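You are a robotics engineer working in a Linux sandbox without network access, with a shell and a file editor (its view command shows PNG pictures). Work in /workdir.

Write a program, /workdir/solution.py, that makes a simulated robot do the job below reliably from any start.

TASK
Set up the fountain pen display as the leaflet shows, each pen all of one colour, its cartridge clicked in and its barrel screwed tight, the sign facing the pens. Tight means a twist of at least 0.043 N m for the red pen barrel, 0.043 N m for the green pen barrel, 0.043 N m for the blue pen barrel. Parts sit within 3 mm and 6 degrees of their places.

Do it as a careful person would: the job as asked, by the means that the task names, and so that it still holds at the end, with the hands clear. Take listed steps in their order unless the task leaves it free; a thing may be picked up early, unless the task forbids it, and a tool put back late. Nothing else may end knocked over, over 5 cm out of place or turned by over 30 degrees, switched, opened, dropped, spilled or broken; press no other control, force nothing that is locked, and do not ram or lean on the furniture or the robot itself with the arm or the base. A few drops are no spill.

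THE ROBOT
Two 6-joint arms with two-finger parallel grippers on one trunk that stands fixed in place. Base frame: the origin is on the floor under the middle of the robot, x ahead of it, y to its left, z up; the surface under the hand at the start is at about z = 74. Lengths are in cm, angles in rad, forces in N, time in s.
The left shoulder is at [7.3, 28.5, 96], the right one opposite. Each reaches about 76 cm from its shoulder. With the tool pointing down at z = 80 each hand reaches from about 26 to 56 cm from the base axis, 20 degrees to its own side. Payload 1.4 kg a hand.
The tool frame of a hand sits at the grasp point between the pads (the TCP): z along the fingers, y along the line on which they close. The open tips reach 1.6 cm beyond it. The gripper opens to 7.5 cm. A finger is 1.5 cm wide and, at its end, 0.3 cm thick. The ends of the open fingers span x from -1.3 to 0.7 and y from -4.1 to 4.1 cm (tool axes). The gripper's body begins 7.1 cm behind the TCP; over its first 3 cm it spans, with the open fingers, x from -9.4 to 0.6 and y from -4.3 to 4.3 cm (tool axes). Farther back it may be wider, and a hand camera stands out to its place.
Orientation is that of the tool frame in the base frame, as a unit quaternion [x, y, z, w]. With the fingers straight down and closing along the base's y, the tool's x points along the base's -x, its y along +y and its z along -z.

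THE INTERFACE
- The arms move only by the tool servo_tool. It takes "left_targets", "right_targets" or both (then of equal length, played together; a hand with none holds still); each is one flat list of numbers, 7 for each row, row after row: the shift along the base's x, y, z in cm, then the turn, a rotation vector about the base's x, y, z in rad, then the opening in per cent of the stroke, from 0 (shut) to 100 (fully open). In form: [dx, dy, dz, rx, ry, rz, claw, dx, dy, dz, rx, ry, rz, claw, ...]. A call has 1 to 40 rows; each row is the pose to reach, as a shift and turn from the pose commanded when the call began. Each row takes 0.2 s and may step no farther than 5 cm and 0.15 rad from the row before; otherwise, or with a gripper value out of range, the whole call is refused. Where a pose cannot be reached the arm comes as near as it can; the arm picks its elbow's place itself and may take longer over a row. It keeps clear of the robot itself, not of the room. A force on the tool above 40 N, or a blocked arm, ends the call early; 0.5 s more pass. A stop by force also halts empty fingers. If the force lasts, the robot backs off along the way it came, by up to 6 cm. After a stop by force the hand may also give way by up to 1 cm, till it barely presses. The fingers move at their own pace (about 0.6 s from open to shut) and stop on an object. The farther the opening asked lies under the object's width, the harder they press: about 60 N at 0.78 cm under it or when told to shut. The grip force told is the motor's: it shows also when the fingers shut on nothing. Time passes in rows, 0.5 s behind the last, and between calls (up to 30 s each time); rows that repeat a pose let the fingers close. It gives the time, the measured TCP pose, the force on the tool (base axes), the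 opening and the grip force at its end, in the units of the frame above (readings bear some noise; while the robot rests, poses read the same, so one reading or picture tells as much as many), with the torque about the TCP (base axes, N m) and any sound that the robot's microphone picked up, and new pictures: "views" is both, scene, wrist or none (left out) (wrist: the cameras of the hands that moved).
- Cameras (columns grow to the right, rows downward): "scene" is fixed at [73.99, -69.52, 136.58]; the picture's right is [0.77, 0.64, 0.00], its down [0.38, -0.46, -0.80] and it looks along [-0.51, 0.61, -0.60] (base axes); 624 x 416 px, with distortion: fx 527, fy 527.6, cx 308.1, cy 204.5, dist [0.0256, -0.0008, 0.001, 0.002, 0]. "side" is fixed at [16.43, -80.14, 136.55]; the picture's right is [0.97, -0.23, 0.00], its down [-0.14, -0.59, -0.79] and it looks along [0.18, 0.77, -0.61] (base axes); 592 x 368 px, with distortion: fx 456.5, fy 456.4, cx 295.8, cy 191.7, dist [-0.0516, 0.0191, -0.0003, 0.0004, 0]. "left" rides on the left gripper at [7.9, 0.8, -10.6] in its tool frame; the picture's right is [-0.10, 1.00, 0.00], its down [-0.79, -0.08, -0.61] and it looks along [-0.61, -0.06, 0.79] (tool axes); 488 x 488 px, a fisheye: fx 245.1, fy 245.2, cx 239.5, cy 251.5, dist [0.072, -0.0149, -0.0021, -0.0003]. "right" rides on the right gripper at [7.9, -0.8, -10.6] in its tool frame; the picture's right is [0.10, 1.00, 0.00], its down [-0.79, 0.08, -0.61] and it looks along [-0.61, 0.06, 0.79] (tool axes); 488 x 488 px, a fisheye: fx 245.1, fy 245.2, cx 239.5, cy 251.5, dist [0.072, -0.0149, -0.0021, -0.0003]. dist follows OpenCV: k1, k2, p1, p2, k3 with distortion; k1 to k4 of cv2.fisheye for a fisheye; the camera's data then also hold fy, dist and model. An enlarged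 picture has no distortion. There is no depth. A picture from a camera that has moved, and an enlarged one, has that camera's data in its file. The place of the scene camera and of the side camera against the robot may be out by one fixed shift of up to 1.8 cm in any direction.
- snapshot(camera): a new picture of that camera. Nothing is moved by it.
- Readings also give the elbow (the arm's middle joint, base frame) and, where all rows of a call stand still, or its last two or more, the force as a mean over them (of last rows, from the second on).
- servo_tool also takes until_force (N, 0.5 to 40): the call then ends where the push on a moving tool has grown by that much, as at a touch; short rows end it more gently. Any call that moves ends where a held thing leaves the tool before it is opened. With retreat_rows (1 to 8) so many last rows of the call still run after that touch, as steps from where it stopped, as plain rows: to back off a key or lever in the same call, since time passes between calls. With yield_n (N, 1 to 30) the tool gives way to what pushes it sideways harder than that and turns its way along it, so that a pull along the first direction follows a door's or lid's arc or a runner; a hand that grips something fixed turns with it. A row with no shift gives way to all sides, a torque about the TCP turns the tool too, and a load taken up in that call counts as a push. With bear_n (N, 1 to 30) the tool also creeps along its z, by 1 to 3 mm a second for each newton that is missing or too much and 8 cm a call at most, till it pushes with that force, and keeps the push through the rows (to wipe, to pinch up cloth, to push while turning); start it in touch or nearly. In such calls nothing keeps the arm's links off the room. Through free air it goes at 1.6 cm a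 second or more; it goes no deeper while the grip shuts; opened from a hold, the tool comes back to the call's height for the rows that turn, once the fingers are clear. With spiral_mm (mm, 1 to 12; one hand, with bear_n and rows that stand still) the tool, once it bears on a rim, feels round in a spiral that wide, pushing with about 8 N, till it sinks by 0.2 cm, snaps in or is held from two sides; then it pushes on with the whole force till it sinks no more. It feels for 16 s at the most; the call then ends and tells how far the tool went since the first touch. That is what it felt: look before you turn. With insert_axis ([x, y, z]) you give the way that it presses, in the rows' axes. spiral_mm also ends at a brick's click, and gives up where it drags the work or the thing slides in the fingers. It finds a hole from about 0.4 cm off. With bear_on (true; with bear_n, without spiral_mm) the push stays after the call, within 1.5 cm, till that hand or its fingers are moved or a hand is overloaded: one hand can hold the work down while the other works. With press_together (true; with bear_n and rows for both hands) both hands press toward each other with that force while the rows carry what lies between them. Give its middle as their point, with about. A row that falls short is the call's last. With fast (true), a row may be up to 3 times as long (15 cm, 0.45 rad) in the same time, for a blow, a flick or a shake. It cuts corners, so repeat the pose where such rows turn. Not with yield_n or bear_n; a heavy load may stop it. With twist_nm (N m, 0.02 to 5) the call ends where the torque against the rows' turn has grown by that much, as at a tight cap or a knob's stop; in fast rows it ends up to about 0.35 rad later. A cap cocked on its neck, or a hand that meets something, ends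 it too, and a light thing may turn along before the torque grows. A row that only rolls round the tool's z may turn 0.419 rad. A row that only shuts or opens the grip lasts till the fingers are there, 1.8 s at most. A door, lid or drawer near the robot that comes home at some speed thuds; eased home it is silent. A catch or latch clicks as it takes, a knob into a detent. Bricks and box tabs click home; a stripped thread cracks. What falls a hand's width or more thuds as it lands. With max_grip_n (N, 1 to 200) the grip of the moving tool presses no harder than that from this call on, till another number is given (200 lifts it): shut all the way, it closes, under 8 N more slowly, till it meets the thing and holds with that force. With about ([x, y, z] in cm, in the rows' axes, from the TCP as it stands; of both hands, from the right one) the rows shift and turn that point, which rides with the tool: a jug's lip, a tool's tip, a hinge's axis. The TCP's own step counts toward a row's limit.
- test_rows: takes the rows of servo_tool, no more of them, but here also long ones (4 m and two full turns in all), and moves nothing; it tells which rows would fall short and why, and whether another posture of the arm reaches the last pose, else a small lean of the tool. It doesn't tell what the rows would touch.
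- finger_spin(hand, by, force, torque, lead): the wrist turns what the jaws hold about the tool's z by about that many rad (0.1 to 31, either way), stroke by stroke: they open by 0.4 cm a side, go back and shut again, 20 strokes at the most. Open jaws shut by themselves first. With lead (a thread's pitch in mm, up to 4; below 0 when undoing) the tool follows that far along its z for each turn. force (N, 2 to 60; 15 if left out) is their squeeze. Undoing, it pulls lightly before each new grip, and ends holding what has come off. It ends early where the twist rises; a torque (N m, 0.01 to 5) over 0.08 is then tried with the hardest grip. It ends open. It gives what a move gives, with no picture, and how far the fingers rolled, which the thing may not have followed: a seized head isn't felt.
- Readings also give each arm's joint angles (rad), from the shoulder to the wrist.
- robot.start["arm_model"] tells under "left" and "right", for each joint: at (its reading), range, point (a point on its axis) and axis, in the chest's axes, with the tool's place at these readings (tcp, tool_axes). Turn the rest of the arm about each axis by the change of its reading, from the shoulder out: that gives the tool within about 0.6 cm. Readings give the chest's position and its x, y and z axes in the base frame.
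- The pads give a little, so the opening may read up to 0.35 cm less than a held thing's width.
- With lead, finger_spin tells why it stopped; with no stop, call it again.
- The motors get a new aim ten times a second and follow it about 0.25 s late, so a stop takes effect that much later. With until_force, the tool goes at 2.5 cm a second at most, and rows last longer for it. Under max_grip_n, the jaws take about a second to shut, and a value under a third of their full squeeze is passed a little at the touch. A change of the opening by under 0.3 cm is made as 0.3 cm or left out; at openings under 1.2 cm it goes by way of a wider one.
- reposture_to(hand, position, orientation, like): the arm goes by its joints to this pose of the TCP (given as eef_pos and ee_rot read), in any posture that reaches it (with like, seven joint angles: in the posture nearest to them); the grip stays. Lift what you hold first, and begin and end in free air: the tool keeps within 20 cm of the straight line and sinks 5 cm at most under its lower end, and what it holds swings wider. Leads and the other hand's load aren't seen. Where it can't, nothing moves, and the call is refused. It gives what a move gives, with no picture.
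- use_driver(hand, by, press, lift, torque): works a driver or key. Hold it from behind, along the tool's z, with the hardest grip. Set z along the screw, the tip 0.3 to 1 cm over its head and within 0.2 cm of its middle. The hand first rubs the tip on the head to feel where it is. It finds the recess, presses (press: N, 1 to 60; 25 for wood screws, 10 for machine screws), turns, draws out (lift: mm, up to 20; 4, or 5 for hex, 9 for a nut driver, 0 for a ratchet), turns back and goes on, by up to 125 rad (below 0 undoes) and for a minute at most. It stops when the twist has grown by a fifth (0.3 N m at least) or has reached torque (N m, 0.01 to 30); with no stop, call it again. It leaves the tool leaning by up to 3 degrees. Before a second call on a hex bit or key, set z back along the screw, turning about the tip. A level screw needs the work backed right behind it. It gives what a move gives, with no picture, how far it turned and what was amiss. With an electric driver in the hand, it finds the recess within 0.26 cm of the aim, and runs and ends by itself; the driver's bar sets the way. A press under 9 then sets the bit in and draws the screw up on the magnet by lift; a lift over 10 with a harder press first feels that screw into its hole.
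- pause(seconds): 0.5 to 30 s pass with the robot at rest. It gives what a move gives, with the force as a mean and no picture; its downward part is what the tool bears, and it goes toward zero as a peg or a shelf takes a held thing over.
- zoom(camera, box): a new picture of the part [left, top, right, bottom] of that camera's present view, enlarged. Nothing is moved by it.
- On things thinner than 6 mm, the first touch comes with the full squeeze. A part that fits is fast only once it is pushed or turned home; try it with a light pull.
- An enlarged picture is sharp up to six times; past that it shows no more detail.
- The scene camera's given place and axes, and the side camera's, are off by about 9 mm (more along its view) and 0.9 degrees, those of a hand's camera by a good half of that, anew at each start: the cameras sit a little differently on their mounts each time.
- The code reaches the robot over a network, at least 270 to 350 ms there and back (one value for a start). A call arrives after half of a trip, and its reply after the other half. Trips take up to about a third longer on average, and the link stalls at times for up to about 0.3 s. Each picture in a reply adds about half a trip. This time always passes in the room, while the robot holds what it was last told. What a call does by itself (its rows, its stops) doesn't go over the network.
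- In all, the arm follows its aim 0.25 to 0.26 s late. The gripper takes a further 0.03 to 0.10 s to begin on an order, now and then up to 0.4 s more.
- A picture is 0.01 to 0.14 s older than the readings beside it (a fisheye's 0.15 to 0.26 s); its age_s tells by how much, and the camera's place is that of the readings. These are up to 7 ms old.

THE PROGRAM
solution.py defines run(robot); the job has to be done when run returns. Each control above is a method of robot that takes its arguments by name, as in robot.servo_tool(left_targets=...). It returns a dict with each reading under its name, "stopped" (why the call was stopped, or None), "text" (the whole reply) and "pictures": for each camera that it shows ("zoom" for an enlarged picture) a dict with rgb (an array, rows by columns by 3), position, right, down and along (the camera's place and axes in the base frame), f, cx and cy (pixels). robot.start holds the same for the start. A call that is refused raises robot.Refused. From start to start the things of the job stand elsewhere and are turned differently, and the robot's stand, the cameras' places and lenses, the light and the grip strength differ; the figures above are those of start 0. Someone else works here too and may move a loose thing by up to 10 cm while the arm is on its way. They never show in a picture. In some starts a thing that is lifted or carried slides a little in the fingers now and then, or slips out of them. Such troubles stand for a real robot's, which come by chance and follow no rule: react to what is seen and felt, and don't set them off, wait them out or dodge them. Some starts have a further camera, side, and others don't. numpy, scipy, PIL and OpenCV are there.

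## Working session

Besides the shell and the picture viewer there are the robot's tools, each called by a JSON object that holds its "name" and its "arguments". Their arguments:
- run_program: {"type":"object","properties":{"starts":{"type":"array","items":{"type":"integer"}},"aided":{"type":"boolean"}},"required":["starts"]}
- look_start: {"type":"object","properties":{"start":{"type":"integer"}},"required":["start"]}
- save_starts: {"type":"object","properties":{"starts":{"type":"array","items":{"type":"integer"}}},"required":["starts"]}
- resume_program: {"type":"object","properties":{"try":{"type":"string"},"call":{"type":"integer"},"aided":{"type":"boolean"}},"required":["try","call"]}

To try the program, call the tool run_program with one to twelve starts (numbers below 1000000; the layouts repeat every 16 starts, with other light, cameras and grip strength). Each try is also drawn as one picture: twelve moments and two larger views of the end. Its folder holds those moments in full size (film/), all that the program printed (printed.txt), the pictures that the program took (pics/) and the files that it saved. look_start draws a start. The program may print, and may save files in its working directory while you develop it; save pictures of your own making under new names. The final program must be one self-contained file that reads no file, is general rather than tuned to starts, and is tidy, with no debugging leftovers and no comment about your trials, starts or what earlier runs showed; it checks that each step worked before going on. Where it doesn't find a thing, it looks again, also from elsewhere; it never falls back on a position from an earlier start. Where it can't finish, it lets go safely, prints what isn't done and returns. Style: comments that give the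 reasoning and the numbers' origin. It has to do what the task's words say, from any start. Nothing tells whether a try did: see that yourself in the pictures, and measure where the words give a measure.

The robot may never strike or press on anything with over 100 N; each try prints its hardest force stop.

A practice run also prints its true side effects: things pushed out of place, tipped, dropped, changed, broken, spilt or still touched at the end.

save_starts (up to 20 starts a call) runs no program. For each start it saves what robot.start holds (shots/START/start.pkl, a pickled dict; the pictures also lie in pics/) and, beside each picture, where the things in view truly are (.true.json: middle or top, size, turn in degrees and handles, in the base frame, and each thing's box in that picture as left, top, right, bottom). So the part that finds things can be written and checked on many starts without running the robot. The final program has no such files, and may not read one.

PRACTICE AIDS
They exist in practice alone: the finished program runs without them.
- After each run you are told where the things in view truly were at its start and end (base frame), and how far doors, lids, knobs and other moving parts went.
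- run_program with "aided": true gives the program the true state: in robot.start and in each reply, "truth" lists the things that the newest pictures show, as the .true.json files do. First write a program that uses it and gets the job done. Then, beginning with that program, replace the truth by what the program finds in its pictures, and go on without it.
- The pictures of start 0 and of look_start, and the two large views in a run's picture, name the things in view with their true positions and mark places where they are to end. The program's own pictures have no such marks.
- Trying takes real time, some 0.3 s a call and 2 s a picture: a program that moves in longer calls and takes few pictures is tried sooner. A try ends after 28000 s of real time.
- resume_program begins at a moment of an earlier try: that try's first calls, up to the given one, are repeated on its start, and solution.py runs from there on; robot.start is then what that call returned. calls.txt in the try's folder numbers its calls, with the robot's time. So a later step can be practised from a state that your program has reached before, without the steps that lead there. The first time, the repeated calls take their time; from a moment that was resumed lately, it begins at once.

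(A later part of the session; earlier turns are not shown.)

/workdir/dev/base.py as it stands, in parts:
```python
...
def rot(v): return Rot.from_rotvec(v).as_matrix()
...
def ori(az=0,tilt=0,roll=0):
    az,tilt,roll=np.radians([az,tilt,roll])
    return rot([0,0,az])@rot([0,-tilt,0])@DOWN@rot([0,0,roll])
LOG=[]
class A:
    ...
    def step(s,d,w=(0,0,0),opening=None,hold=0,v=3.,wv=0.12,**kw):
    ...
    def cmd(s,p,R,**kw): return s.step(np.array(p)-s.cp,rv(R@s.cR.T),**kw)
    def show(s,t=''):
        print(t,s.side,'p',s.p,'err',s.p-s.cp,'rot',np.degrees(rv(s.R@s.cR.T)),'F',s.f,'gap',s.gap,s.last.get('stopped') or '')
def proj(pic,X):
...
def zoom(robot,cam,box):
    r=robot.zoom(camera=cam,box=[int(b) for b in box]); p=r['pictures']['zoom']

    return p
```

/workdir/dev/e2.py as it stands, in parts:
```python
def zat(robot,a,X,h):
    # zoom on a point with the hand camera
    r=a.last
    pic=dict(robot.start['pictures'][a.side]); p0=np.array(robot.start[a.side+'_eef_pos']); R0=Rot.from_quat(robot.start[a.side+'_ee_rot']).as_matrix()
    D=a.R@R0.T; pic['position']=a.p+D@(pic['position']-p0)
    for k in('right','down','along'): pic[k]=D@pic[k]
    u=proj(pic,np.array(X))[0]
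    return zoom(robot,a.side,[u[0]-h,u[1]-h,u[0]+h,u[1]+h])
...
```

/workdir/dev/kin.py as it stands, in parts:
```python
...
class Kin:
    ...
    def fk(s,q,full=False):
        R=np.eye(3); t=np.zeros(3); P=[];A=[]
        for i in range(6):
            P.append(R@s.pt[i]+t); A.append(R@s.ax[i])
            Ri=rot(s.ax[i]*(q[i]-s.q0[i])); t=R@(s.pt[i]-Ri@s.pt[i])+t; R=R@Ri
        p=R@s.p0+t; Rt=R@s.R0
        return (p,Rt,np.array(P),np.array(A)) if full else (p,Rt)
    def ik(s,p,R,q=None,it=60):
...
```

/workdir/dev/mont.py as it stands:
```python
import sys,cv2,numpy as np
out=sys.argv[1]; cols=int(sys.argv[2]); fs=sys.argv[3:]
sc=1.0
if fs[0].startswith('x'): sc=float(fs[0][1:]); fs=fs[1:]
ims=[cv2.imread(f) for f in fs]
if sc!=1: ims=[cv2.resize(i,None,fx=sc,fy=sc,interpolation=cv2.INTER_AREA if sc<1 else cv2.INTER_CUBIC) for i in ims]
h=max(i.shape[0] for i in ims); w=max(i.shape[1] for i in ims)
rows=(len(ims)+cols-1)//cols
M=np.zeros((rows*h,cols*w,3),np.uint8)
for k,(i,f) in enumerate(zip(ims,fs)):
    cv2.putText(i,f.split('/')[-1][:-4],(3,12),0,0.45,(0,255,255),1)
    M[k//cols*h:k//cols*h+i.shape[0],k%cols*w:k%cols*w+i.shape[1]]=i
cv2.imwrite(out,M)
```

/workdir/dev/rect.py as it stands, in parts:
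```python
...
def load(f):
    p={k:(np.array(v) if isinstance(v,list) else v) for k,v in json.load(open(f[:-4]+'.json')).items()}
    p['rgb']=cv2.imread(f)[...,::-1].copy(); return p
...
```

View /workdir/dev/a.png

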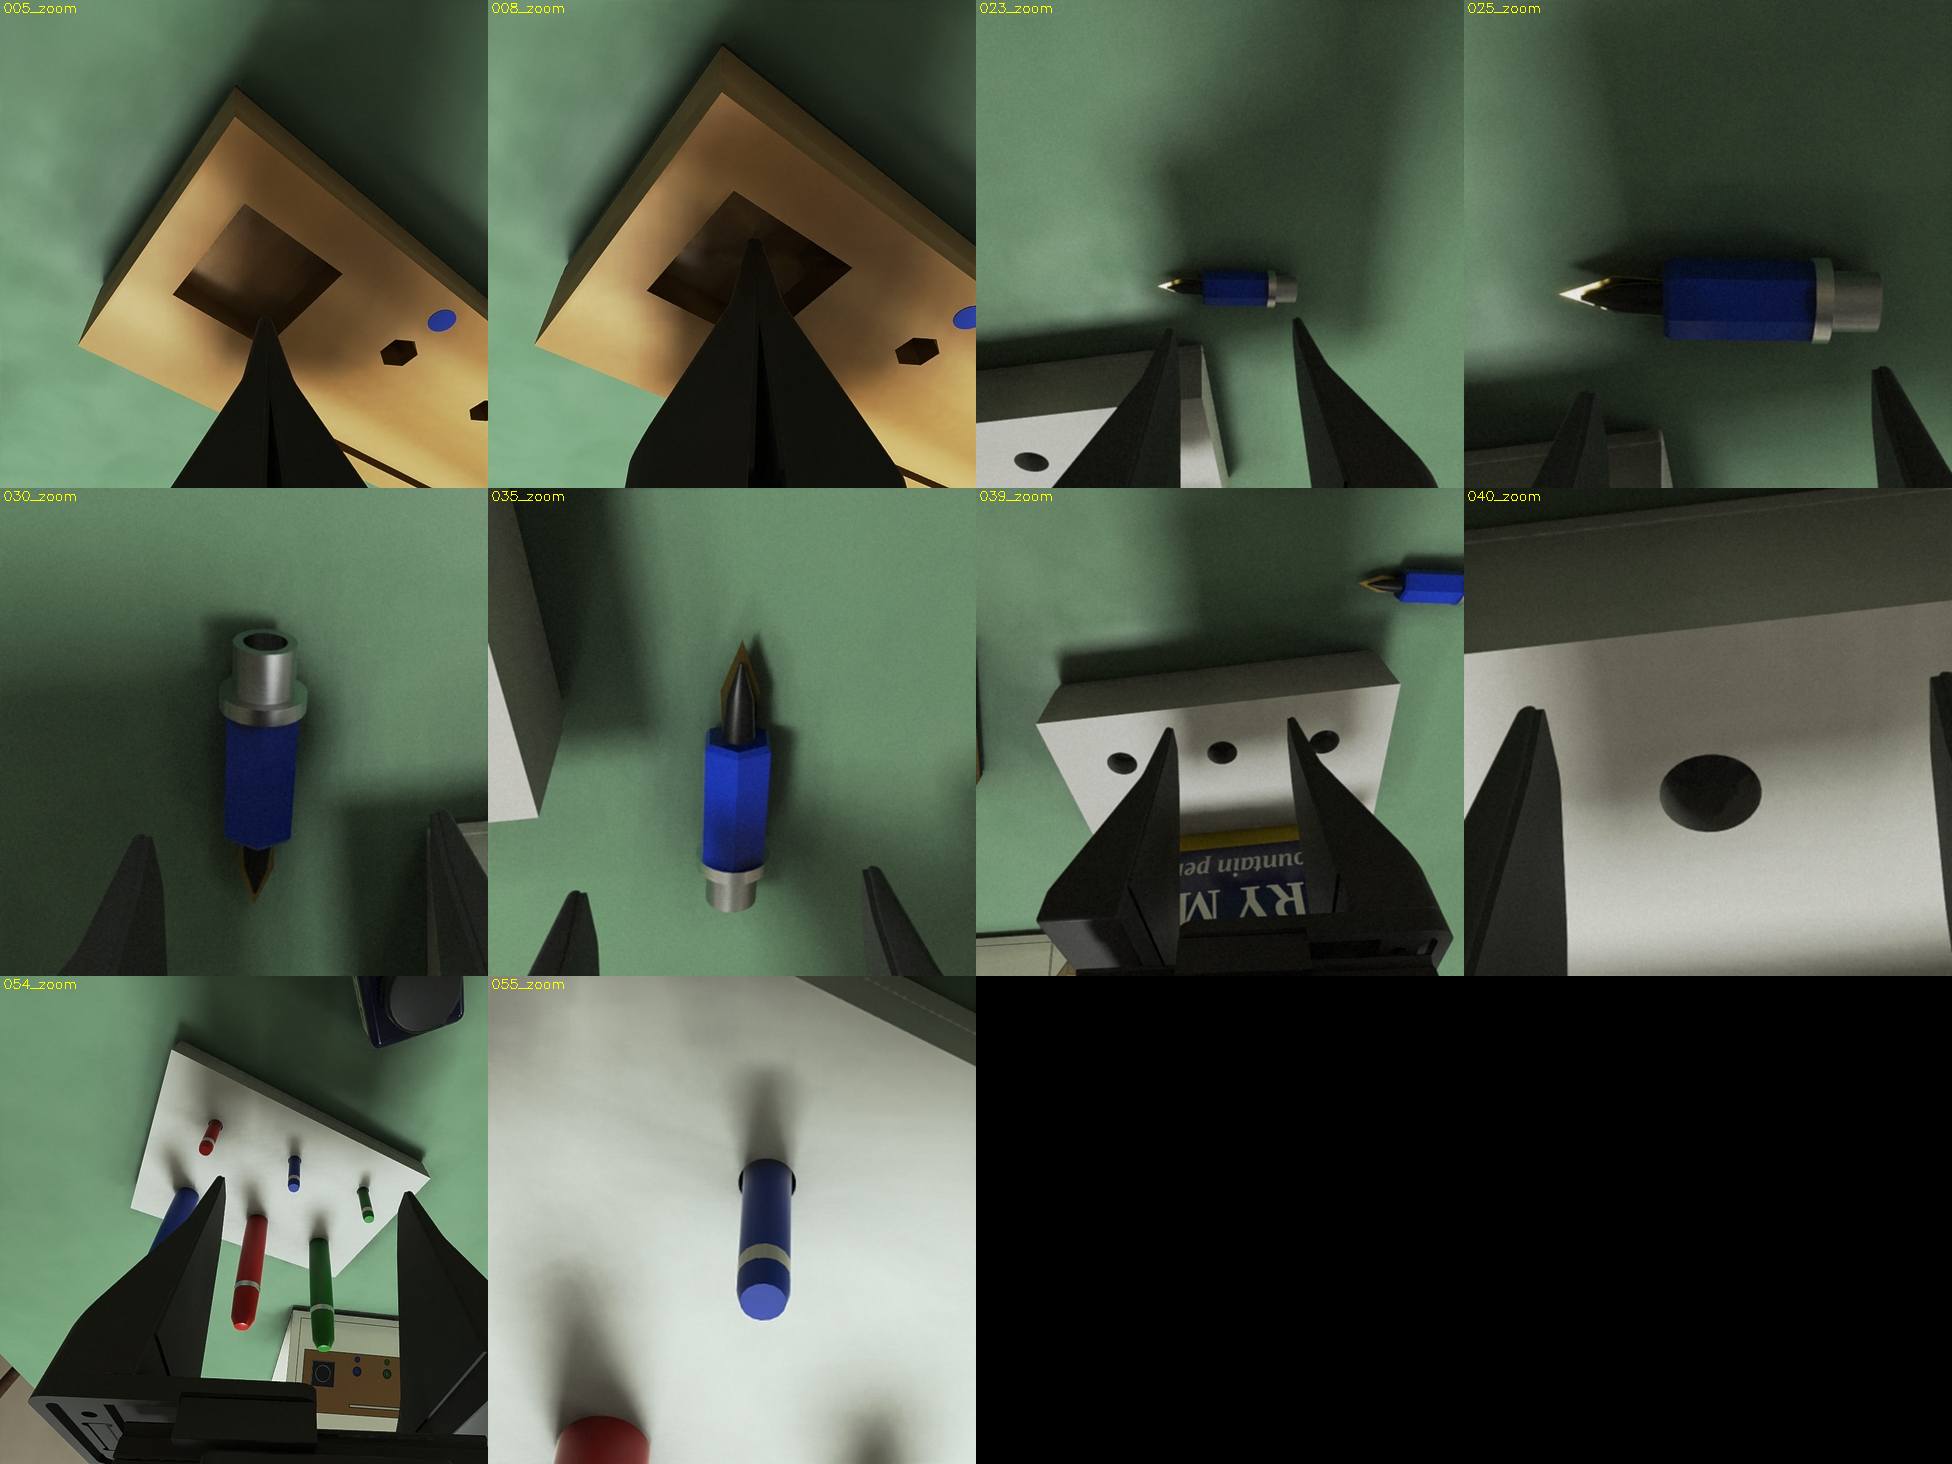

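```bash
cd /workdir; sed -n '1,8p' dev/e2.py > dev/zat.py; cat > dev/e3.py <<'EOF'
def run(robot):
    R=A(robot,'right'); L=A(robot,'left')
    Rs=rot([0,0,np.radians(-105)]); w=np.array([42.3,-8.8,78])+Rs@[11.7,-1.2,0]
    O=ori(-15)
    R.cmd([30,-35,96],ori()); R.cmd(w+[0,0,8],O,opening=50); R.cmd(w+[0,0,3],O,hold=1); R.show()
    R.cmd(w+[0,0,-0.2],O,v=0.5); R.show('down')
    R.step([0,0,0],opening=0,hold=4); R.show('grip'); print(R.last['right_grasp_force'])
    zat(robot,R,w,130)
    for k in range(4):
        R.step([0,0,0.7],v=0.5,hold=1); R.show('lift')
    for k in range(4):
        R.step([0,0,-0.6],v=0.5,hold=1); R.show('lift')
    for k in range(7):
        R.step(Rs@[2,0,0],v=0.7,hold=1); R.show('pull')
    for k in range(3):
        R.step(Rs@[-2,0,0],v=0.7,hold=1); R.show('relax')
    zat(robot,R,R.p,130)
    for k in range(8):
        R.step([0,0,0],[0,0,0.08],hold=1); R.show('turn'); print(R.last['right_torque'])
    zat(robot,R,R.p,130)
    for k in range(4):
        R.step([0,0,0],[0,0,-0.08],hold=1); R.show('turn'); print(R.last['right_torque'])
    R.step([0,0,0],opening=45,hold=3); R.show('open')
    R.step([0,0,10])
    pickle.dump(LOG,open('log.pkl','wb'))
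EOF
cat dev/base.py dev/zat.py dev/e3.py > solution.py
```

```text
(no output)
```

{"name": "run_program", "arguments": {"starts": [11]}}

```text
start 11: the program ran to its end; ended at 61 s after 40 calls; force stops 0; side effects: none; picture: runs/005_start11/film.png
truly, at the start (base frame, cm): wooden pen stand middle [42.3, -8.8, 76.0], turned -105.0 degrees; red nib unit middle [63.2, 4.0, 74.7], turned -133.0 degrees; green nib unit middle [61.8, 20.2, 74.7], turned -68.0 degrees; blue nib unit middle [41.3, 26.5, 74.7], turned 172.0 degrees; header sign middle [54.2, 16.5, 80.6], turned -90.0 degrees; square ink bottle middle [40.2, -32.1, 76.8], turned -153.0 degrees; red ink cartridge middle [48.5, -40.7, 76.9], turned -111.0 degrees; red pen barrel middle [55.9, -37.9, 80.2], turned -111.0 degrees; green ink cartridge middle [52.2, -30.9, 76.9], turned -111.0 degrees; green pen barrel middle [57.8, -33.1, 80.2], turned -111.0 degrees; blue ink cartridge middle [50.3, -35.8, 76.9], turned -111.0 degrees; blue pen barrel middle [54.1, -42.8, 80.2], turned -111.0 degrees; nib holder middle [50.5, 16.5, 75.9], turned -90.0 degrees; barrel holder middle [53.1, -36.9, 75.8], turned -111.0 degrees
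truly, at the end (base frame, cm): wooden pen stand middle [40.4, -17.3, 76.0], turned -94.0 degrees; red nib unit middle [63.2, 4.0, 74.7], turned -133.0 degrees; green nib unit middle [61.8, 20.2, 74.7], turned -68.0 degrees; blue nib unit middle [41.3, 26.5, 74.7], turned 172.0 degrees; header sign middle [54.2, 16.5, 80.6], turned -90.0 degrees; square ink bottle middle [39.9, -33.5, 76.8], turned -156.0 degrees; red ink cartridge middle [48.5, -40.7, 76.9], turned -111.0 degrees; red pen barrel middle [55.9, -37.9, 80.2], turned -111.0 degrees; green ink cartridge middle [52.2, -30.9, 76.9], turned -111.0 degrees; green pen barrel middle [57.8, -33.1, 80.2], turned -111.0 degrees; blue ink cartridge middle [50.3, -35.8, 76.9], turned -111.0 degrees; blue pen barrel middle [54.1, -42.8, 80.2], turned -111.0 degrees; barrel holder middle [53.1, -36.9, 75.8], turned -111.0 degrees; nib holder middle [50.5, 16.5, 75.9], turned -90.0 degrees
[ 3.4 10.9 -0.9] gap 1.8 
pull right p [ 37.81 -24.03  78.27] err [1.77 3.49 0.07] rot [ 6.93 -3.57  0.72] F [3.6 9.2 0.3] gap 1.82 
pull right p [ 37.39 -25.97  78.34] err [1.87 3.48 0.14] rot [ 7.02 -3.81  0.72] F [3.8 9.9 0.1] gap 1.8 
pull right p [ 37.02 -27.74  78.43] err [2.01 3.64 0.23] rot [ 7.57 -4.    0.72] F [ 3.3  9.6 -0.8] gap 1.8 
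pull right p [ 36.58 -29.52  78.5 ] err [2.09 3.79 0.3 ] rot [ 8.13 -4.19  0.59] F [4.7 9.7 0.6] gap 1.78 
relax right p [ 36.65 -29.38  78.58] err [1.64 2.   0.38] rot [ 5.19 -3.57  0.73] F [2.4 4.9 2.2] gap 1.73 
relax right p [ 36.69 -29.2   78.62] err [1.17 0.25 0.42] rot [ 1.   -2.91  0.98] F [0.2 1.6 1.2] gap 1.66 
relax right p [ 36.76 -28.89  78.59] err [ 0.72 -1.37  0.39] rot [-1.79 -2.19  1.09] F [-1.5 -5.4  0.6] gap 1.63 
turn right p [ 36.77 -28.88  78.6 ] err [ 0.73 -1.36  0.4 ] rot [-2.   -1.77 -2.91] F [-2.6 -4.8  1.6] gap 1.63 
[0.45, -0.22, -0.44]
turn right p [ 36.77 -28.87  78.6 ] err [ 0.73 -1.35  0.4 ] rot [-2.28 -1.95 -6.57] F [-0.4 -5.8  1.3] gap 1.63 
[0.53, -0.04, -0.94]
turn right p [ 36.79 -28.89  78.61] err [ 0.75 -1.37  0.41] rot [-2.2  -2.04 -8.96] F [-0.5 -5.   1.9] gap 1.68 
[0.36, -0.18, -1.3]
turn right p [ 37.05 -28.84  78.58] err [ 1.01 -1.32  0.38] rot [-2.34 -2.59 -9.07] F [-0.8 -5.5  1.7] gap 1.8 
[0.48, -0.12, -1.33]
turn right p [ 37.34 -28.82  78.6 ] err [ 1.3 -1.3  0.4] rot [-2.19 -3.26 -9.64] F [ 0.6 -4.8  2.7] gap 1.85 
[0.42, -0.09, -1.37]
turn right p [ 37.7  -28.82  78.64] err [ 1.66 -1.3   0.44] rot [-2.22 -3.94 -9.74] F [ 1.2 -4.7  1.7] gap 1.92 
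[0.47, 0.0, -1.37]
turn right p [ 37.97 -28.8   78.63] err [ 1.93 -1.28  0.43] rot [ -2.    -4.48 -10.53] F [ 1.3 -4.7  3.3] gap 2.02 
[0.35, -0.15, -1.43]
turn right p [ 38.26 -28.73  78.66] err [ 2.22 -1.21  0.46] rot [ -2.16  -5.2  -10.17] F [ 2.7 -4.3  0.6] gap 2.11 
[0.42, -0.03, -1.4]
turn right p [ 38.27 -28.74  78.66] err [ 2.23 -1.22  0.46] rot [-2.35 -5.22 -5.93] F [ 4.3 -3.8  2.5] gap 2.11 
[0.33, 0.03, -1.05]
turn right p [ 38.24 -28.73  78.66] err [ 2.2  -1.21  0.46] rot [-2.78 -5.15 -4.8 ] F [-0.1 -3.9  2.8] gap 1.99 
[0.21, -0.13, -0.82]
turn right p [ 38.24 -28.7   78.68] err [ 2.2  -1.18  0.48] rot [-2.86 -5.14 -4.24] F [ 1.7 -4.6  1. ] gap 1.85 
[0.26, -0.1, -0.77]
turn right p [ 38.2  -28.72  78.67] err [ 2.16 -1.2   0.47] rot [-2.72 -4.9  -3.91] F [ 0.2 -2.4  0.5] gap 1.7 
[0.2, -0.09, -0.67]
open right p [ 37.25 -27.98  78.73] err [ 1.21 -0.46  0.53] rot [-1.64 -2.8  -0.7 ] F [ 0.9 -1.7  1.2] gap 3.43
```

```bash
cd /workdir; P=$(ls -d runs/005*); cat $P/printed.txt | head -20; python3 dev/mont.py dev/a.png 4 $P/pics/*zoom.png
cat > dev/an3.py <<'EOF'
import sys; sys.path.insert(0,'dev')
from kin import *
np.set_printoptions(precision=3,suppress=True,linewidth=170)
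st=pickle.load(open('shots/11/start.pkl','rb')); k=Kin(st,'right')
D=[];T=[]
for l in pickle.load(open(sys.argv[1]+'/log.pkl','rb')):
    r=l['r']; q=np.array(r['right_joint angles'])[[0,1,3,4,5,6]]
    qc,_=k.ik(l['cp'],l['cR'],q); p,R,P,A=k.fk(q,True)
    tau=np.cross(A,(p-P)/100)@r['right_wrist_force']+A@r['right_torque']
    D.append(qc-q);T.append(-tau)
D=np.array(D);T=np.array(T)
for j in range(6):
    c=np.polyfit(D[:,j],T[:,j],1); print(j,c,'range',D[:,j].min(),D[:,j].max(),'res',np.std(np.polyval(c,D[:,j])-T[:,j]))
EOF
python3 dev/an3.py $P
```

```text
 right p [ 38.31 -19.62  81.6 ] err [0.2  0.17 0.6 ] rot [ 0.61 -0.66  0.3 ] F [ 0.4 -0.2  0.4] gap 3.79 
down right p [ 38.32 -19.59  78.43] err [0.21 0.2  0.63] rot [ 0.62 -0.54  0.3 ] F [-0.1  0.3  0.7] gap 3.79 
grip right p [ 38.23 -19.81  78.34] err [ 0.12 -0.02  0.54] rot [-0.14 -0.21 -0.63] F [-0.7  0.2  2.5] gap 1.63 
56.8
lift right p [ 38.2  -19.84  78.37] err [ 0.09 -0.05 -0.13] rot [-0.24 -0.08 -0.63] F [-0.4  0.5 -1.1] gap 1.63 
lift right p [ 38.14 -19.89  78.43] err [ 0.03 -0.1  -0.77] rot [-0.34  0.04 -0.74] F [ 0.   1.2 -4.8] gap 1.63 
lift right p [ 38.11 -19.89  78.45] err [-0.   -0.1  -1.45] rot [-0.34  0.04 -0.74] F [ 0.6 -0.2 -7.7] gap 1.63 
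lift right p [ 38.14 -19.83  78.53] err [ 0.03 -0.04 -2.07] rot [-0.58 -0.04 -0.74] F [  1.3   2.7 -10.4] gap 1.63 
lift right p [ 38.14 -19.87  78.51] err [ 0.03 -0.08 -1.49] rot [-0.57  0.07 -0.74] F [ 0.5  0.2 -9.9] gap 1.63 
lift right p [ 38.12 -19.87  78.43] err [ 0.01 -0.08 -0.97] rot [-0.58 -0.04 -0.74] F [ 2.3  0.8 -7.8] gap 1.63 
lift right p [ 38.19 -19.85  78.39] err [ 0.08 -0.06 -0.41] rot [-0.61 -0.27 -0.74] F [ 0.4 -0.4 -3.2] gap 1.63 
lift right p [ 38.23 -19.89  78.37] err [ 0.12 -0.1   0.17] rot [-0.61 -0.27 -0.87] F [-0.9 -0.7  0.6] gap 1.63 
pull right p [ 38.25 -20.13  78.32] err [0.65 1.59 0.12] rot [ 0.9  -1.04 -1.32] F [ 1.9  7.8 -0.3] gap 1.68 
pull right p [ 38.18 -20.83  78.25] err [1.1  2.82 0.05] rot [ 4.13 -2.05 -0.3 ] F [ 2.6  9.2 -0.6] gap 1.75 
pull right p [ 38.1  -22.22  78.23] err [1.54 3.37 0.03] rot [ 5.77 -2.73  0.38] F [ 3.4 10.9 -0.9] gap 1.8 
pull right p [ 37.81 -24.03  78.27] err [1.77 3.49 0.07] rot [ 6.93 -3.57  0.72] F [3.6 9.2 0.3] gap 1.82 
pull right p [ 37.39 -25.97  78.34] err [1.87 3.48 0.14] rot [ 7.02 -3.81  0.72] F [3.8 9.9 0.1] gap 1.8 
pull right p [ 37.02 -27.74  78.43] err [2.01 3.64 0.23] rot [ 7.57 -4.    0.72] F [ 3.3  9.6 -0.8] gap 1.8 
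pull right p [ 36.58 -29.52  78.5 ] err [2.09 3.79 0.3 ] rot [ 8.13 -4.19  0.59] F [4.7 9.7 0.6] gap 1.78 
relax right p [ 36.65 -29.38  78.58] err [1.64 2.   0.38] rot [ 5.19 -3.57  0.73] F [2.4 4.9 2.2] gap 1.73 
0 [71.714  0.109] range -0.04792597395126297 0.04188838098413143 res 0.2838713227050538
1 [53.084 -0.112] range -0.04424817083620003 0.020305121744032317 res 0.7165258204050325
2 [72.47   0.018] range -0.022998464054438728 0.022577799185333314 res 0.41960196401461425
3 [14.557 -0.213] range -0.013668478164103215 0.06590798226392613 res 0.3054236077626625
4 [ 9.428 -0.056] range -0.057259270212336455 0.14873911333418155 res 0.1548124759369087
5 [ 8.885 -0.043] range -0.14146516270187215 0.04296931883032451 res 0.07299467697001467
```

View /workdir/dev/a.png

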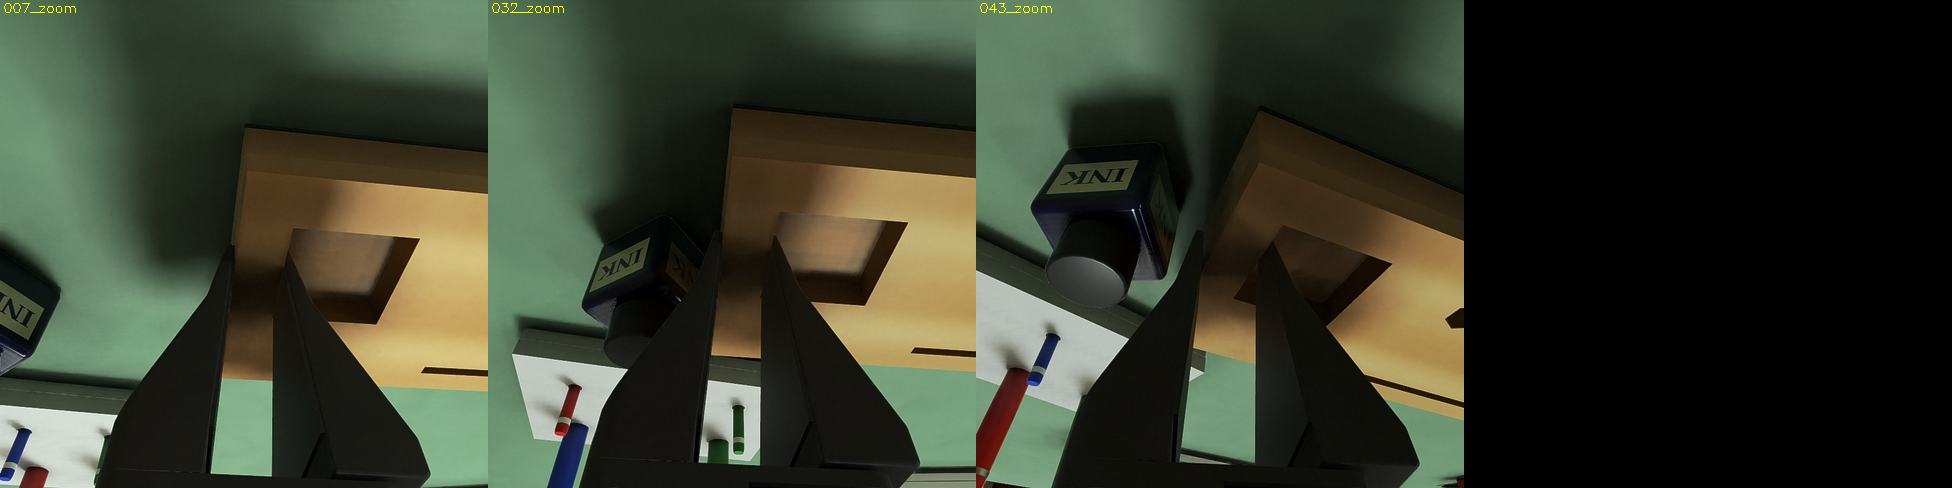

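```bash
cd /workdir
cat > dev/e4.py <<'EOF'
def run(robot):
    R=A(robot,'right'); L=A(robot,'left')
    sc=robot.start['pictures']['scene']
    # side views of the right hand from the scene camera
    p=np.array([40,-22,88.]); v=p-sc['position']; v/=np.linalg.norm(v)
    L.cmd([30,30,97],ori())
    az=np.degrees(np.arctan2(v[1],v[0]))-180
    for O,op in ((ori(az+90,0,0)@rot([np.radians(30),0,0]),100),(ori(az+90,0,0)@rot([np.radians(30),0,0]),0),(ori(az,30,0),30)):
        R.cmd(p,O,opening=op,hold=4); R.show()
        for X,h in ((R.p-8*R.R[:,2],95),(R.p-1*R.R[:,2],34)):
            u=proj(sc,X)[0]; zoom(robot,'scene',[u[0]-h,max(0,u[1]-h),u[0]+h,u[1]+h])
    R.cmd([35,-15,90],ori(),opening=100)
    c=np.array([44.3,-6.9,78])
    for a,poses in ((R,[(40,-8,85,25,0,0),(40,-8,85,25,0,60),(40,-8,85,25,0,-60),(42,-8,90,25,0,0),(44,-10,85,25,30,0),(44,-10,85,70,30,0),(44,-10,85,-20,30,0),(44,-8,85,110,40,-180),(40,-8,85,25,0,0),(36,-14,92,25,-10,0)]),
                    (L,[(42,-2,86,-35,15,0),(42,-2,86,-35,15,50),(42,-2,86,-35,15,-50),(44,-6,86,-40,35,0),(44,-4,86,-80,35,0),(38,2,92,-35,5,0)])):
        for x,y,z,az,t,ro in poses:
            if ro==-180: O=ori(az,-t,0)
            else: O=ori(az,t,ro)
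            a.cmd([x,y,z],O,hold=2); a.show()
            zoom(robot,a.side,[80,70,400,390]); LOG[-1]['pic']=True
        for op in (40,20,0):
            a.step([0,0,0],opening=op,hold=4); zoom(robot,a.side,[180,170,300,290])
        a.cmd([30,-30 if a is R else 30,95],ori(),opening=100)
    pickle.dump(LOG,open('log.pkl','wb'))
EOF
cat dev/base.py dev/zat.py dev/e4.py > solution.py
```

```text
(no output)
```

{"name": "run_program", "arguments": {"starts": [0,16,32]}}

```text
start 0: the program ran to its end; ended at 93 s after 57 calls; force stops 0; side effects: none; picture: runs/006_start0/film.png
truly, at the start (base frame, cm): wooden pen stand middle [44.3, -6.9, 76.0], turned 69.0 degrees; red nib unit middle [27.9, 26.2, 74.7], turned 131.0 degrees; green nib unit middle [21.9, -2.6, 74.7], turned -111.0 degrees; blue nib unit middle [50.8, 26.6, 74.7], turned -18.0 degrees; header sign middle [43.5, 25.0, 80.6], turned -101.0 degrees; square ink bottle middle [30.3, -7.1, 76.8], turned -156.0 degrees; red ink cartridge middle [29.9, -40.4, 76.9], turned -88.0 degrees; red pen barrel middle [35.7, -35.0, 80.2], turned -88.0 degrees; green ink cartridge middle [29.6, -30.0, 76.9], turned -88.0 degrees; green pen barrel middle [35.6, -29.8, 80.2], turned -88.0 degrees; blue ink cartridge middle [29.7, -35.2, 76.9], turned -88.0 degrees; blue pen barrel middle [35.9, -40.2, 80.2], turned -88.0 degrees; barrel holder middle [32.7, -35.1, 75.8], turned -88.0 degrees; nib holder middle [39.9, 25.7, 75.9], turned -101.0 degrees; fountain pen leaflet middle [68.9, -10.6, 87.3], turned -87.0 degrees
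truly, at the end (base frame, cm): wooden pen stand middle [44.3, -6.9, 76.0], turned 69.0 degrees; red nib unit middle [27.9, 26.2, 74.7], turned 131.0 degrees; green nib unit middle [21.9, -2.6, 74.7], turned -111.0 degrees; blue nib unit middle [50.8, 26.6, 74.7], turned -18.0 degrees; header sign middle [43.5, 25.0, 80.6], turned -101.0 degrees; square ink bottle middle [30.3, -7.1, 76.8], turned -156.0 degrees; red ink cartridge middle [29.9, -40.4, 76.9], turned -88.0 degrees; red pen barrel middle [35.7, -35.0, 80.2], turned -88.0 degrees; green ink cartridge middle [29.6, -30.0, 76.9], turned -88.0 degrees; green pen barrel middle [35.6, -29.8, 80.2], turned -88.0 degrees; blue ink cartridge middle [29.7, -35.2, 76.9], turned -88.0 degrees; blue pen barrel middle [35.9, -40.2, 80.2], turned -88.0 degrees; barrel holder middle [32.7, -35.1, 75.8], turned -88.0 degrees; nib holder middle [39.9, 25.7, 75.9], turned -101.0 degrees; fountain pen leaflet middle [68.9, -10.6, 87.3], turned -87.0 degrees
 right p [ 40.02 -21.95  88.42] err [0.02 0.05 0.42] rot [ 0.76 -0.43 -0.7 ] F [-0.2 -1.   0.2] gap 7.49 
 right p [ 40.03 -22.01  88.27] err [ 0.03 -0.01  0.27] rot [ 0.62 -0.45 -0.57] F [ 0.  -0.5 -0.1] gap 0.0 
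 right p [ 39.95 -21.91  87.73] err [-0.05  0.09 -0.27] rot [-0.56  0.66  0.53] F [1.4 1.3 0.2] gap 2.21 
 right p [40.07 -8.11 85.17] err [ 0.07 -0.11  0.17] rot [ 0.4  -0.73 -0.51] F [0.2 0.9 0. ] gap 7.46 
 right p [39.81 -7.9  84.6 ] err [-0.19  0.1  -0.4 ] rot [-0.3   0.58  0.56] F [1.9 0.7 0. ] gap 7.46 
 right p [40.01 -8.2  84.59] err [ 0.01 -0.2  -0.41] rot [-0.46  0.51 -0.84] F [ 1.2  0.2 -0.3] gap 7.46 
 right p [41.98 -7.83 90.32] err [-0.02  0.17  0.32] rot [ 0.24 -0.53  0.41] F [-3.1 -1.2 -1.1] gap 7.46 
 right p [43.91 -9.75 84.53] err [-0.09  0.25 -0.47] rot [-0.09  0.91  0.02] F [ 2.1  1.6 -0.1] gap 7.46 
 right p [43.88 -9.96 85.16] err [-0.12  0.04  0.16] rot [-0.17 -0.36 -0.26] F [-1.8  0.6  0.5] gap 7.46 
 right p [ 43.93 -10.08  85.16] err [-0.07 -0.08  0.16] rot [ 0.4  -0.31  0.09] F [-1.4 -1.2  0.6] gap 7.46 
 right p [44.82 -7.23 84.67] err [ 0.82  0.77 -0.33] rot [ 3.33 -2.58 -1.  ] F [ 0.1  0.3 -0.1] gap 7.46 
 right p [44.47 -6.98 84.55] err [ 4.47  1.02 -0.45] rot [-35.64   9.1   72.31] F [-0.1  0.5  0.6] gap 7.46 
 right p [ 42.39 -10.03  86.81] err [ 6.39  3.97 -5.19] rot [-25.59  10.22  75.1 ] F [ 1.8  2.4 -0.6] gap 7.46 
 left p [41.96 -1.58 86.27] err [-0.04  0.42  0.27] rot [-0.36  0.19  0.67] F [-2.5  2.3 -0.6] gap 7.49 
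 left p [41.97 -1.58 86.28] err [-0.03  0.42  0.28] rot [-10.91   7.7   48.97] F [-2.2  2.9  0.2] gap 7.49 
 left p [41.87 -1.85 85.52] err [-0.13  0.15 -0.48] rot [-9.82  7.75 48.12] F [ 1.5 -1.4  0.2] gap 7.49 
 left p [44.34 -5.82 86.6 ] err [0.34 0.18 0.6 ] rot [-22.36  18.14  41.59] F [ 0.4 -0.1  0.3] gap 7.49 
 left p [43.97 -4.   86.33] err [-0.03  0.    0.33] rot [-5.18 28.04 41.58] F [-3.1  2.   0.4] gap 7.49 
 left p [37.94  2.15 91.38] err [-0.06  0.15 -0.62] rot [-3.03  3.22 49.66] F [-0.6  0.8 -1.3] gap 7.49

start 16: the program ran to its end; ended at 93 s after 57 calls; force stops 0; side effects: none; picture: runs/006_start16/film.png
truly, at the start (base frame, cm): wooden pen stand middle [44.3, -6.9, 76.0], turned 69.0 degrees; red nib unit middle [27.9, 26.2, 74.7], turned 131.0 degrees; green nib unit middle [21.9, -2.6, 74.7], turned -111.0 degrees; blue nib unit middle [50.8, 26.6, 74.7], turned -18.0 degrees; header sign middle [43.5, 25.0, 80.6], turned -101.0 degrees; square ink bottle middle [30.3, -7.1, 76.8], turned -156.0 degrees; red ink cartridge middle [29.9, -40.4, 76.9], turned -88.0 degrees; red pen barrel middle [35.7, -35.0, 80.2], turned -88.0 degrees; green ink cartridge middle [29.6, -30.0, 76.9], turned -88.0 degrees; green pen barrel middle [35.6, -29.8, 80.2], turned -88.0 degrees; blue ink cartridge middle [29.7, -35.2, 76.9], turned -88.0 degrees; blue pen barrel middle [35.9, -40.2, 80.2], turned -88.0 degrees; barrel holder middle [32.7, -35.1, 75.8], turned -88.0 degrees; nib holder middle [39.9, 25.7, 75.9], turned -101.0 degrees; fountain pen leaflet middle [68.9, -10.6, 87.3], turned -87.0 degrees
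truly, at the end (base frame, cm): wooden pen stand middle [44.3, -6.9, 76.0], turned 69.0 degrees; red nib unit middle [27.9, 26.2, 74.7], turned 131.0 degrees; green nib unit middle [21.9, -2.6, 74.7], turned -111.0 degrees; blue nib unit middle [50.8, 26.6, 74.7], turned -18.0 degrees; header sign middle [43.5, 25.0, 80.6], turned -101.0 degrees; square ink bottle middle [30.3, -7.1, 76.8], turned -156.0 degrees; red ink cartridge middle [29.9, -40.4, 76.9], turned -88.0 degrees; red pen barrel middle [35.7, -35.0, 80.2], turned -88.0 degrees; green ink cartridge middle [29.6, -30.0, 76.9], turned -88.0 degrees; green pen barrel middle [35.6, -29.8, 80.2], turned -88.0 degrees; blue ink cartridge middle [29.7, -35.2, 76.9], turned -88.0 degrees; blue pen barrel middle [35.9, -40.2, 80.2], turned -88.0 degrees; barrel holder middle [32.7, -35.1, 75.8], turned -88.0 degrees; nib holder middle [39.9, 25.7, 75.9], turned -101.0 degrees; fountain pen leaflet middle [68.9, -10.6, 87.3], turned -87.0 degrees
 right p [ 40.15 -21.91  88.49] err [0.15 0.09 0.49] rot [ 0.95 -0.35 -0.49] F [-0.1  0.5 -0.3] gap 7.5 
 right p [ 40.1  -21.92  88.38] err [0.1  0.08 0.38] rot [ 0.7  -0.41 -0.27] F [-0.2  0.7  0. ] gap 0.0 
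 right p [ 39.9  -22.03  87.86] err [-0.1  -0.03 -0.14] rot [-0.92  0.5   0.61] F [1.6 1.  0.9] gap 2.2 
 right p [40.13 -8.22 85.28] err [ 0.13 -0.22  0.28] rot [ 0.12 -0.56 -0.76] F [-1.7 -2.1  0.8] gap 7.5 
 right p [39.85 -7.97 84.57] err [-0.15  0.03 -0.43] rot [-0.45  0.86  0.56] F [ 1.1  1.5 -1.2] gap 7.5 
 right p [39.96 -8.25 84.57] err [-0.04 -0.25 -0.43] rot [-0.7   0.76 -0.59] F [ 1.7  1.6 -0.5] gap 7.5 
 right p [41.85 -7.98 90.26] err [-0.15  0.02  0.26] rot [ 0.05 -0.22  0.77] F [-2.8 -1.5 -0.6] gap 7.5 
 right p [43.85 -9.68 84.57] err [-0.15  0.32 -0.43] rot [-0.17  1.01  0.25] F [ 2.1  0.9 -0.2] gap 7.5 
 right p [ 43.88 -10.01  85.19] err [-0.12 -0.01  0.19] rot [ 0.14 -0.51 -0.53] F [-2.2 -0.5 -0.8] gap 7.5 
 right p [ 43.95 -10.06  85.16] err [-0.05 -0.06  0.16] rot [ 0.73 -0.01  0.4 ] F [-1.8 -1.7 -0.3] gap 7.5 
 right p [44.69 -7.32 84.51] err [ 0.69  0.68 -0.49] rot [ 3.28 -2.29 -1.11] F [-1.3 -1.2 -0.2] gap 7.5 
 right p [44.36 -7.13 84.31] err [ 4.36  0.87 -0.69] rot [-35.85   9.96  72.67] F [-2.9 -5.2 -0.9] gap 7.5 
 right p [ 42.22 -10.43  87.39] err [ 6.22  3.57 -4.61] rot [-25.49  10.47  74.99] F [ 2.1  1.6 -0.3] gap 7.5 
 left p [42.11 -2.   86.38] err [0.11 0.   0.38] rot [-0.63 -0.32  0.57] F [-1.9  1.4 -0.7] gap 7.5 
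 left p [42.14 -1.97 86.39] err [0.14 0.03 0.39] rot [-11.09   7.22  47.49] F [-0.6  0.9 -0.4] gap 7.5 
 left p [41.82 -1.97 85.38] err [-0.18  0.03 -0.62] rot [-9.25  7.63 46.7 ] F [ 1.9 -1.6 -0.3] gap 7.5 
 left p [44.25 -5.87 86.17] err [0.25 0.13 0.17] rot [-21.53  17.74  40.45] F [ 0.4 -0.1  1. ] gap 7.5 
 left p [44.   -4.12 86.33] err [ 0.   -0.12  0.33] rot [-5.01 26.94 40.1 ] F [-1.4  1.5 -0.1] gap 7.5 
 left p [37.91  2.12 91.35] err [-0.09  0.12 -0.65] rot [-2.95  3.2  48.04] F [ 0.6  0.1 -1.7] gap 7.5

start 32: the program ran to its end; ended at 94 s after 57 calls; force stops 0; side effects: none; picture: runs/006_start32/film.png
truly, at the start (base frame, cm): wooden pen stand middle [44.3, -6.9, 76.0], turned 69.0 degrees; red nib unit middle [27.9, 26.2, 74.7], turned 131.0 degrees; green nib unit middle [21.9, -2.6, 74.7], turned -111.0 degrees; blue nib unit middle [50.8, 26.6, 74.7], turned -18.0 degrees; header sign middle [43.5, 25.0, 80.6], turned -101.0 degrees; square ink bottle middle [30.3, -7.1, 76.8], turned -156.0 degrees; red ink cartridge middle [29.9, -40.4, 76.9], turned -88.0 degrees; red pen barrel middle [35.7, -35.0, 80.2], turned -88.0 degrees; green ink cartridge middle [29.6, -30.0, 76.9], turned -88.0 degrees; green pen barrel middle [35.6, -29.8, 80.2], turned -88.0 degrees; blue ink cartridge middle [29.7, -35.2, 76.9], turned -88.0 degrees; blue pen barrel middle [35.9, -40.2, 80.2], turned -88.0 degrees; barrel holder middle [32.7, -35.1, 75.8], turned -88.0 degrees; nib holder middle [39.9, 25.7, 75.9], turned -101.0 degrees; fountain pen leaflet middle [68.9, -10.6, 87.3], turned -87.0 degrees
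truly, at the end (base frame, cm): wooden pen stand middle [44.3, -6.9, 76.0], turned 69.0 degrees; red nib unit middle [27.9, 26.2, 74.7], turned 131.0 degrees; green nib unit middle [21.9, -2.6, 74.7], turned -111.0 degrees; blue nib unit middle [50.8, 26.6, 74.7], turned -18.0 degrees; header sign middle [43.5, 25.0, 80.6], turned -101.0 degrees; square ink bottle middle [30.3, -7.1, 76.8], turned -156.0 degrees; red ink cartridge middle [29.9, -40.4, 76.9], turned -88.0 degrees; red pen barrel middle [35.7, -35.0, 80.2], turned -88.0 degrees; green ink cartridge middle [29.6, -30.0, 76.9], turned -88.0 degrees; green pen barrel middle [35.6, -29.8, 80.2], turned -88.0 degrees; blue ink cartridge middle [29.7, -35.2, 76.9], turned -88.0 degrees; blue pen barrel middle [35.9, -40.2, 80.2], turned -88.0 degrees; barrel holder middle [32.7, -35.1, 75.8], turned -88.0 degrees; nib holder middle [39.9, 25.7, 75.9], turned -101.0 degrees; fountain pen leaflet middle [68.9, -10.6, 87.3], turned -87.0 degrees
 right p [ 39.96 -22.07  87.96] err [-0.04 -0.07 -0.04] rot [-0.29  0.27 -0.37] F [ 1.6  0.2 -0.4] gap 7.5 
 right p [ 39.93 -22.04  87.96] err [-0.07 -0.04 -0.04] rot [-0.26  0.18 -0.11] F [ 0.8  1.4 -0.4] gap 0.0 
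 right p [ 39.93 -22.01  88.13] err [-0.07 -0.01  0.13] rot [-0.46 -0.31  0.54] F [-1.1  0.9  0. ] gap 2.21 
 right p [40.12 -7.96 85.19] err [0.12 0.04 0.19] rot [ 0.15 -0.67 -0.4 ] F [-3.2 -2.3 -0.6] gap 7.5 
 right p [39.87 -7.93 84.63] err [-0.13  0.07 -0.37] rot [-0.41  0.61  0.7 ] F [1.2 1.2 0.6] gap 7.5 
 right p [39.92 -8.05 84.62] err [-0.08 -0.05 -0.38] rot [-0.62  0.68 -0.59] F [ 0.5  1.2 -0.1] gap 7.5 
 right p [41.85 -7.94 90.34] err [-0.15  0.06  0.34] rot [ 0.4  -0.73  0.65] F [-1.8 -1.2 -0.3] gap 7.5 
 right p [43.77 -9.94 84.85] err [-0.23  0.06 -0.15] rot [-0.15  0.9   0.24] F [1.2 0.9 0.1] gap 7.5 
 right p [ 43.82 -10.07  85.21] err [-0.18 -0.07  0.21] rot [-0.17 -0.36 -0.26] F [-2.2 -0.4  0.2] gap 7.5 
 right p [ 43.85 -10.13  85.18] err [-0.15 -0.13  0.18] rot [0.21 0.08 0.15] F [-2.  -2.  -0.4] gap 7.5 
 right p [44.55 -7.54 84.43] err [ 0.55  0.46 -0.57] rot [ 2.3  -1.77 -0.67] F [0.6 1.4 0.9] gap 7.5 
 right p [44.82 -6.86 84.67] err [ 4.82  1.14 -0.33] rot [-37.07   9.52  74.55] F [-2.3 -3.3 -0.4] gap 7.5 
 right p [ 42.32 -10.51  87.6 ] err [ 6.32  3.49 -4.4 ] rot [-26.56  11.74  77.72] F [ 1.1  2.  -0.9] gap 7.5 
 left p [42.13 -1.95 86.41] err [0.13 0.05 0.41] rot [-0.77 -0.05  0.39] F [-3.   2.2 -0.3] gap 7.5 
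 left p [42.19 -1.93 86.35] err [0.19 0.07 0.35] rot [-9.97  6.76 43.38] F [-2.2  2.7 -0.6] gap 7.5 
 left p [41.97 -2.05 85.36] err [-0.03 -0.05 -0.64] rot [-8.5   7.04 42.77] F [ 1.2 -0.7 -0.5] gap 7.5 
 left p [44.13 -5.67 85.91] err [ 0.13  0.33 -0.09] rot [-19.06  16.34  37.3 ] F [0.6 0.1 0.6] gap 7.5 
 left p [44.02 -4.   86.32] err [0.02 0.   0.32] rot [-4.83 24.62 36.9 ] F [-2.2  1.3 -0.3] gap 7.5 
 left p [37.91  2.32 91.25] err [-0.09  0.32 -0.75] rot [-2.55  3.08 44.37] F [-2.   2.4 -1.2] gap 7.5
```

```bash
cd /workdir; ls runs; P=$(ls -d runs/006*); python3 dev/mont.py dev/a.png 3 $(ls $P/pics/*zoom.png | head -6)
```

```text
002_start11
003_start0
004_start11
005_start11
006_start0
006_start16
006_start32
```

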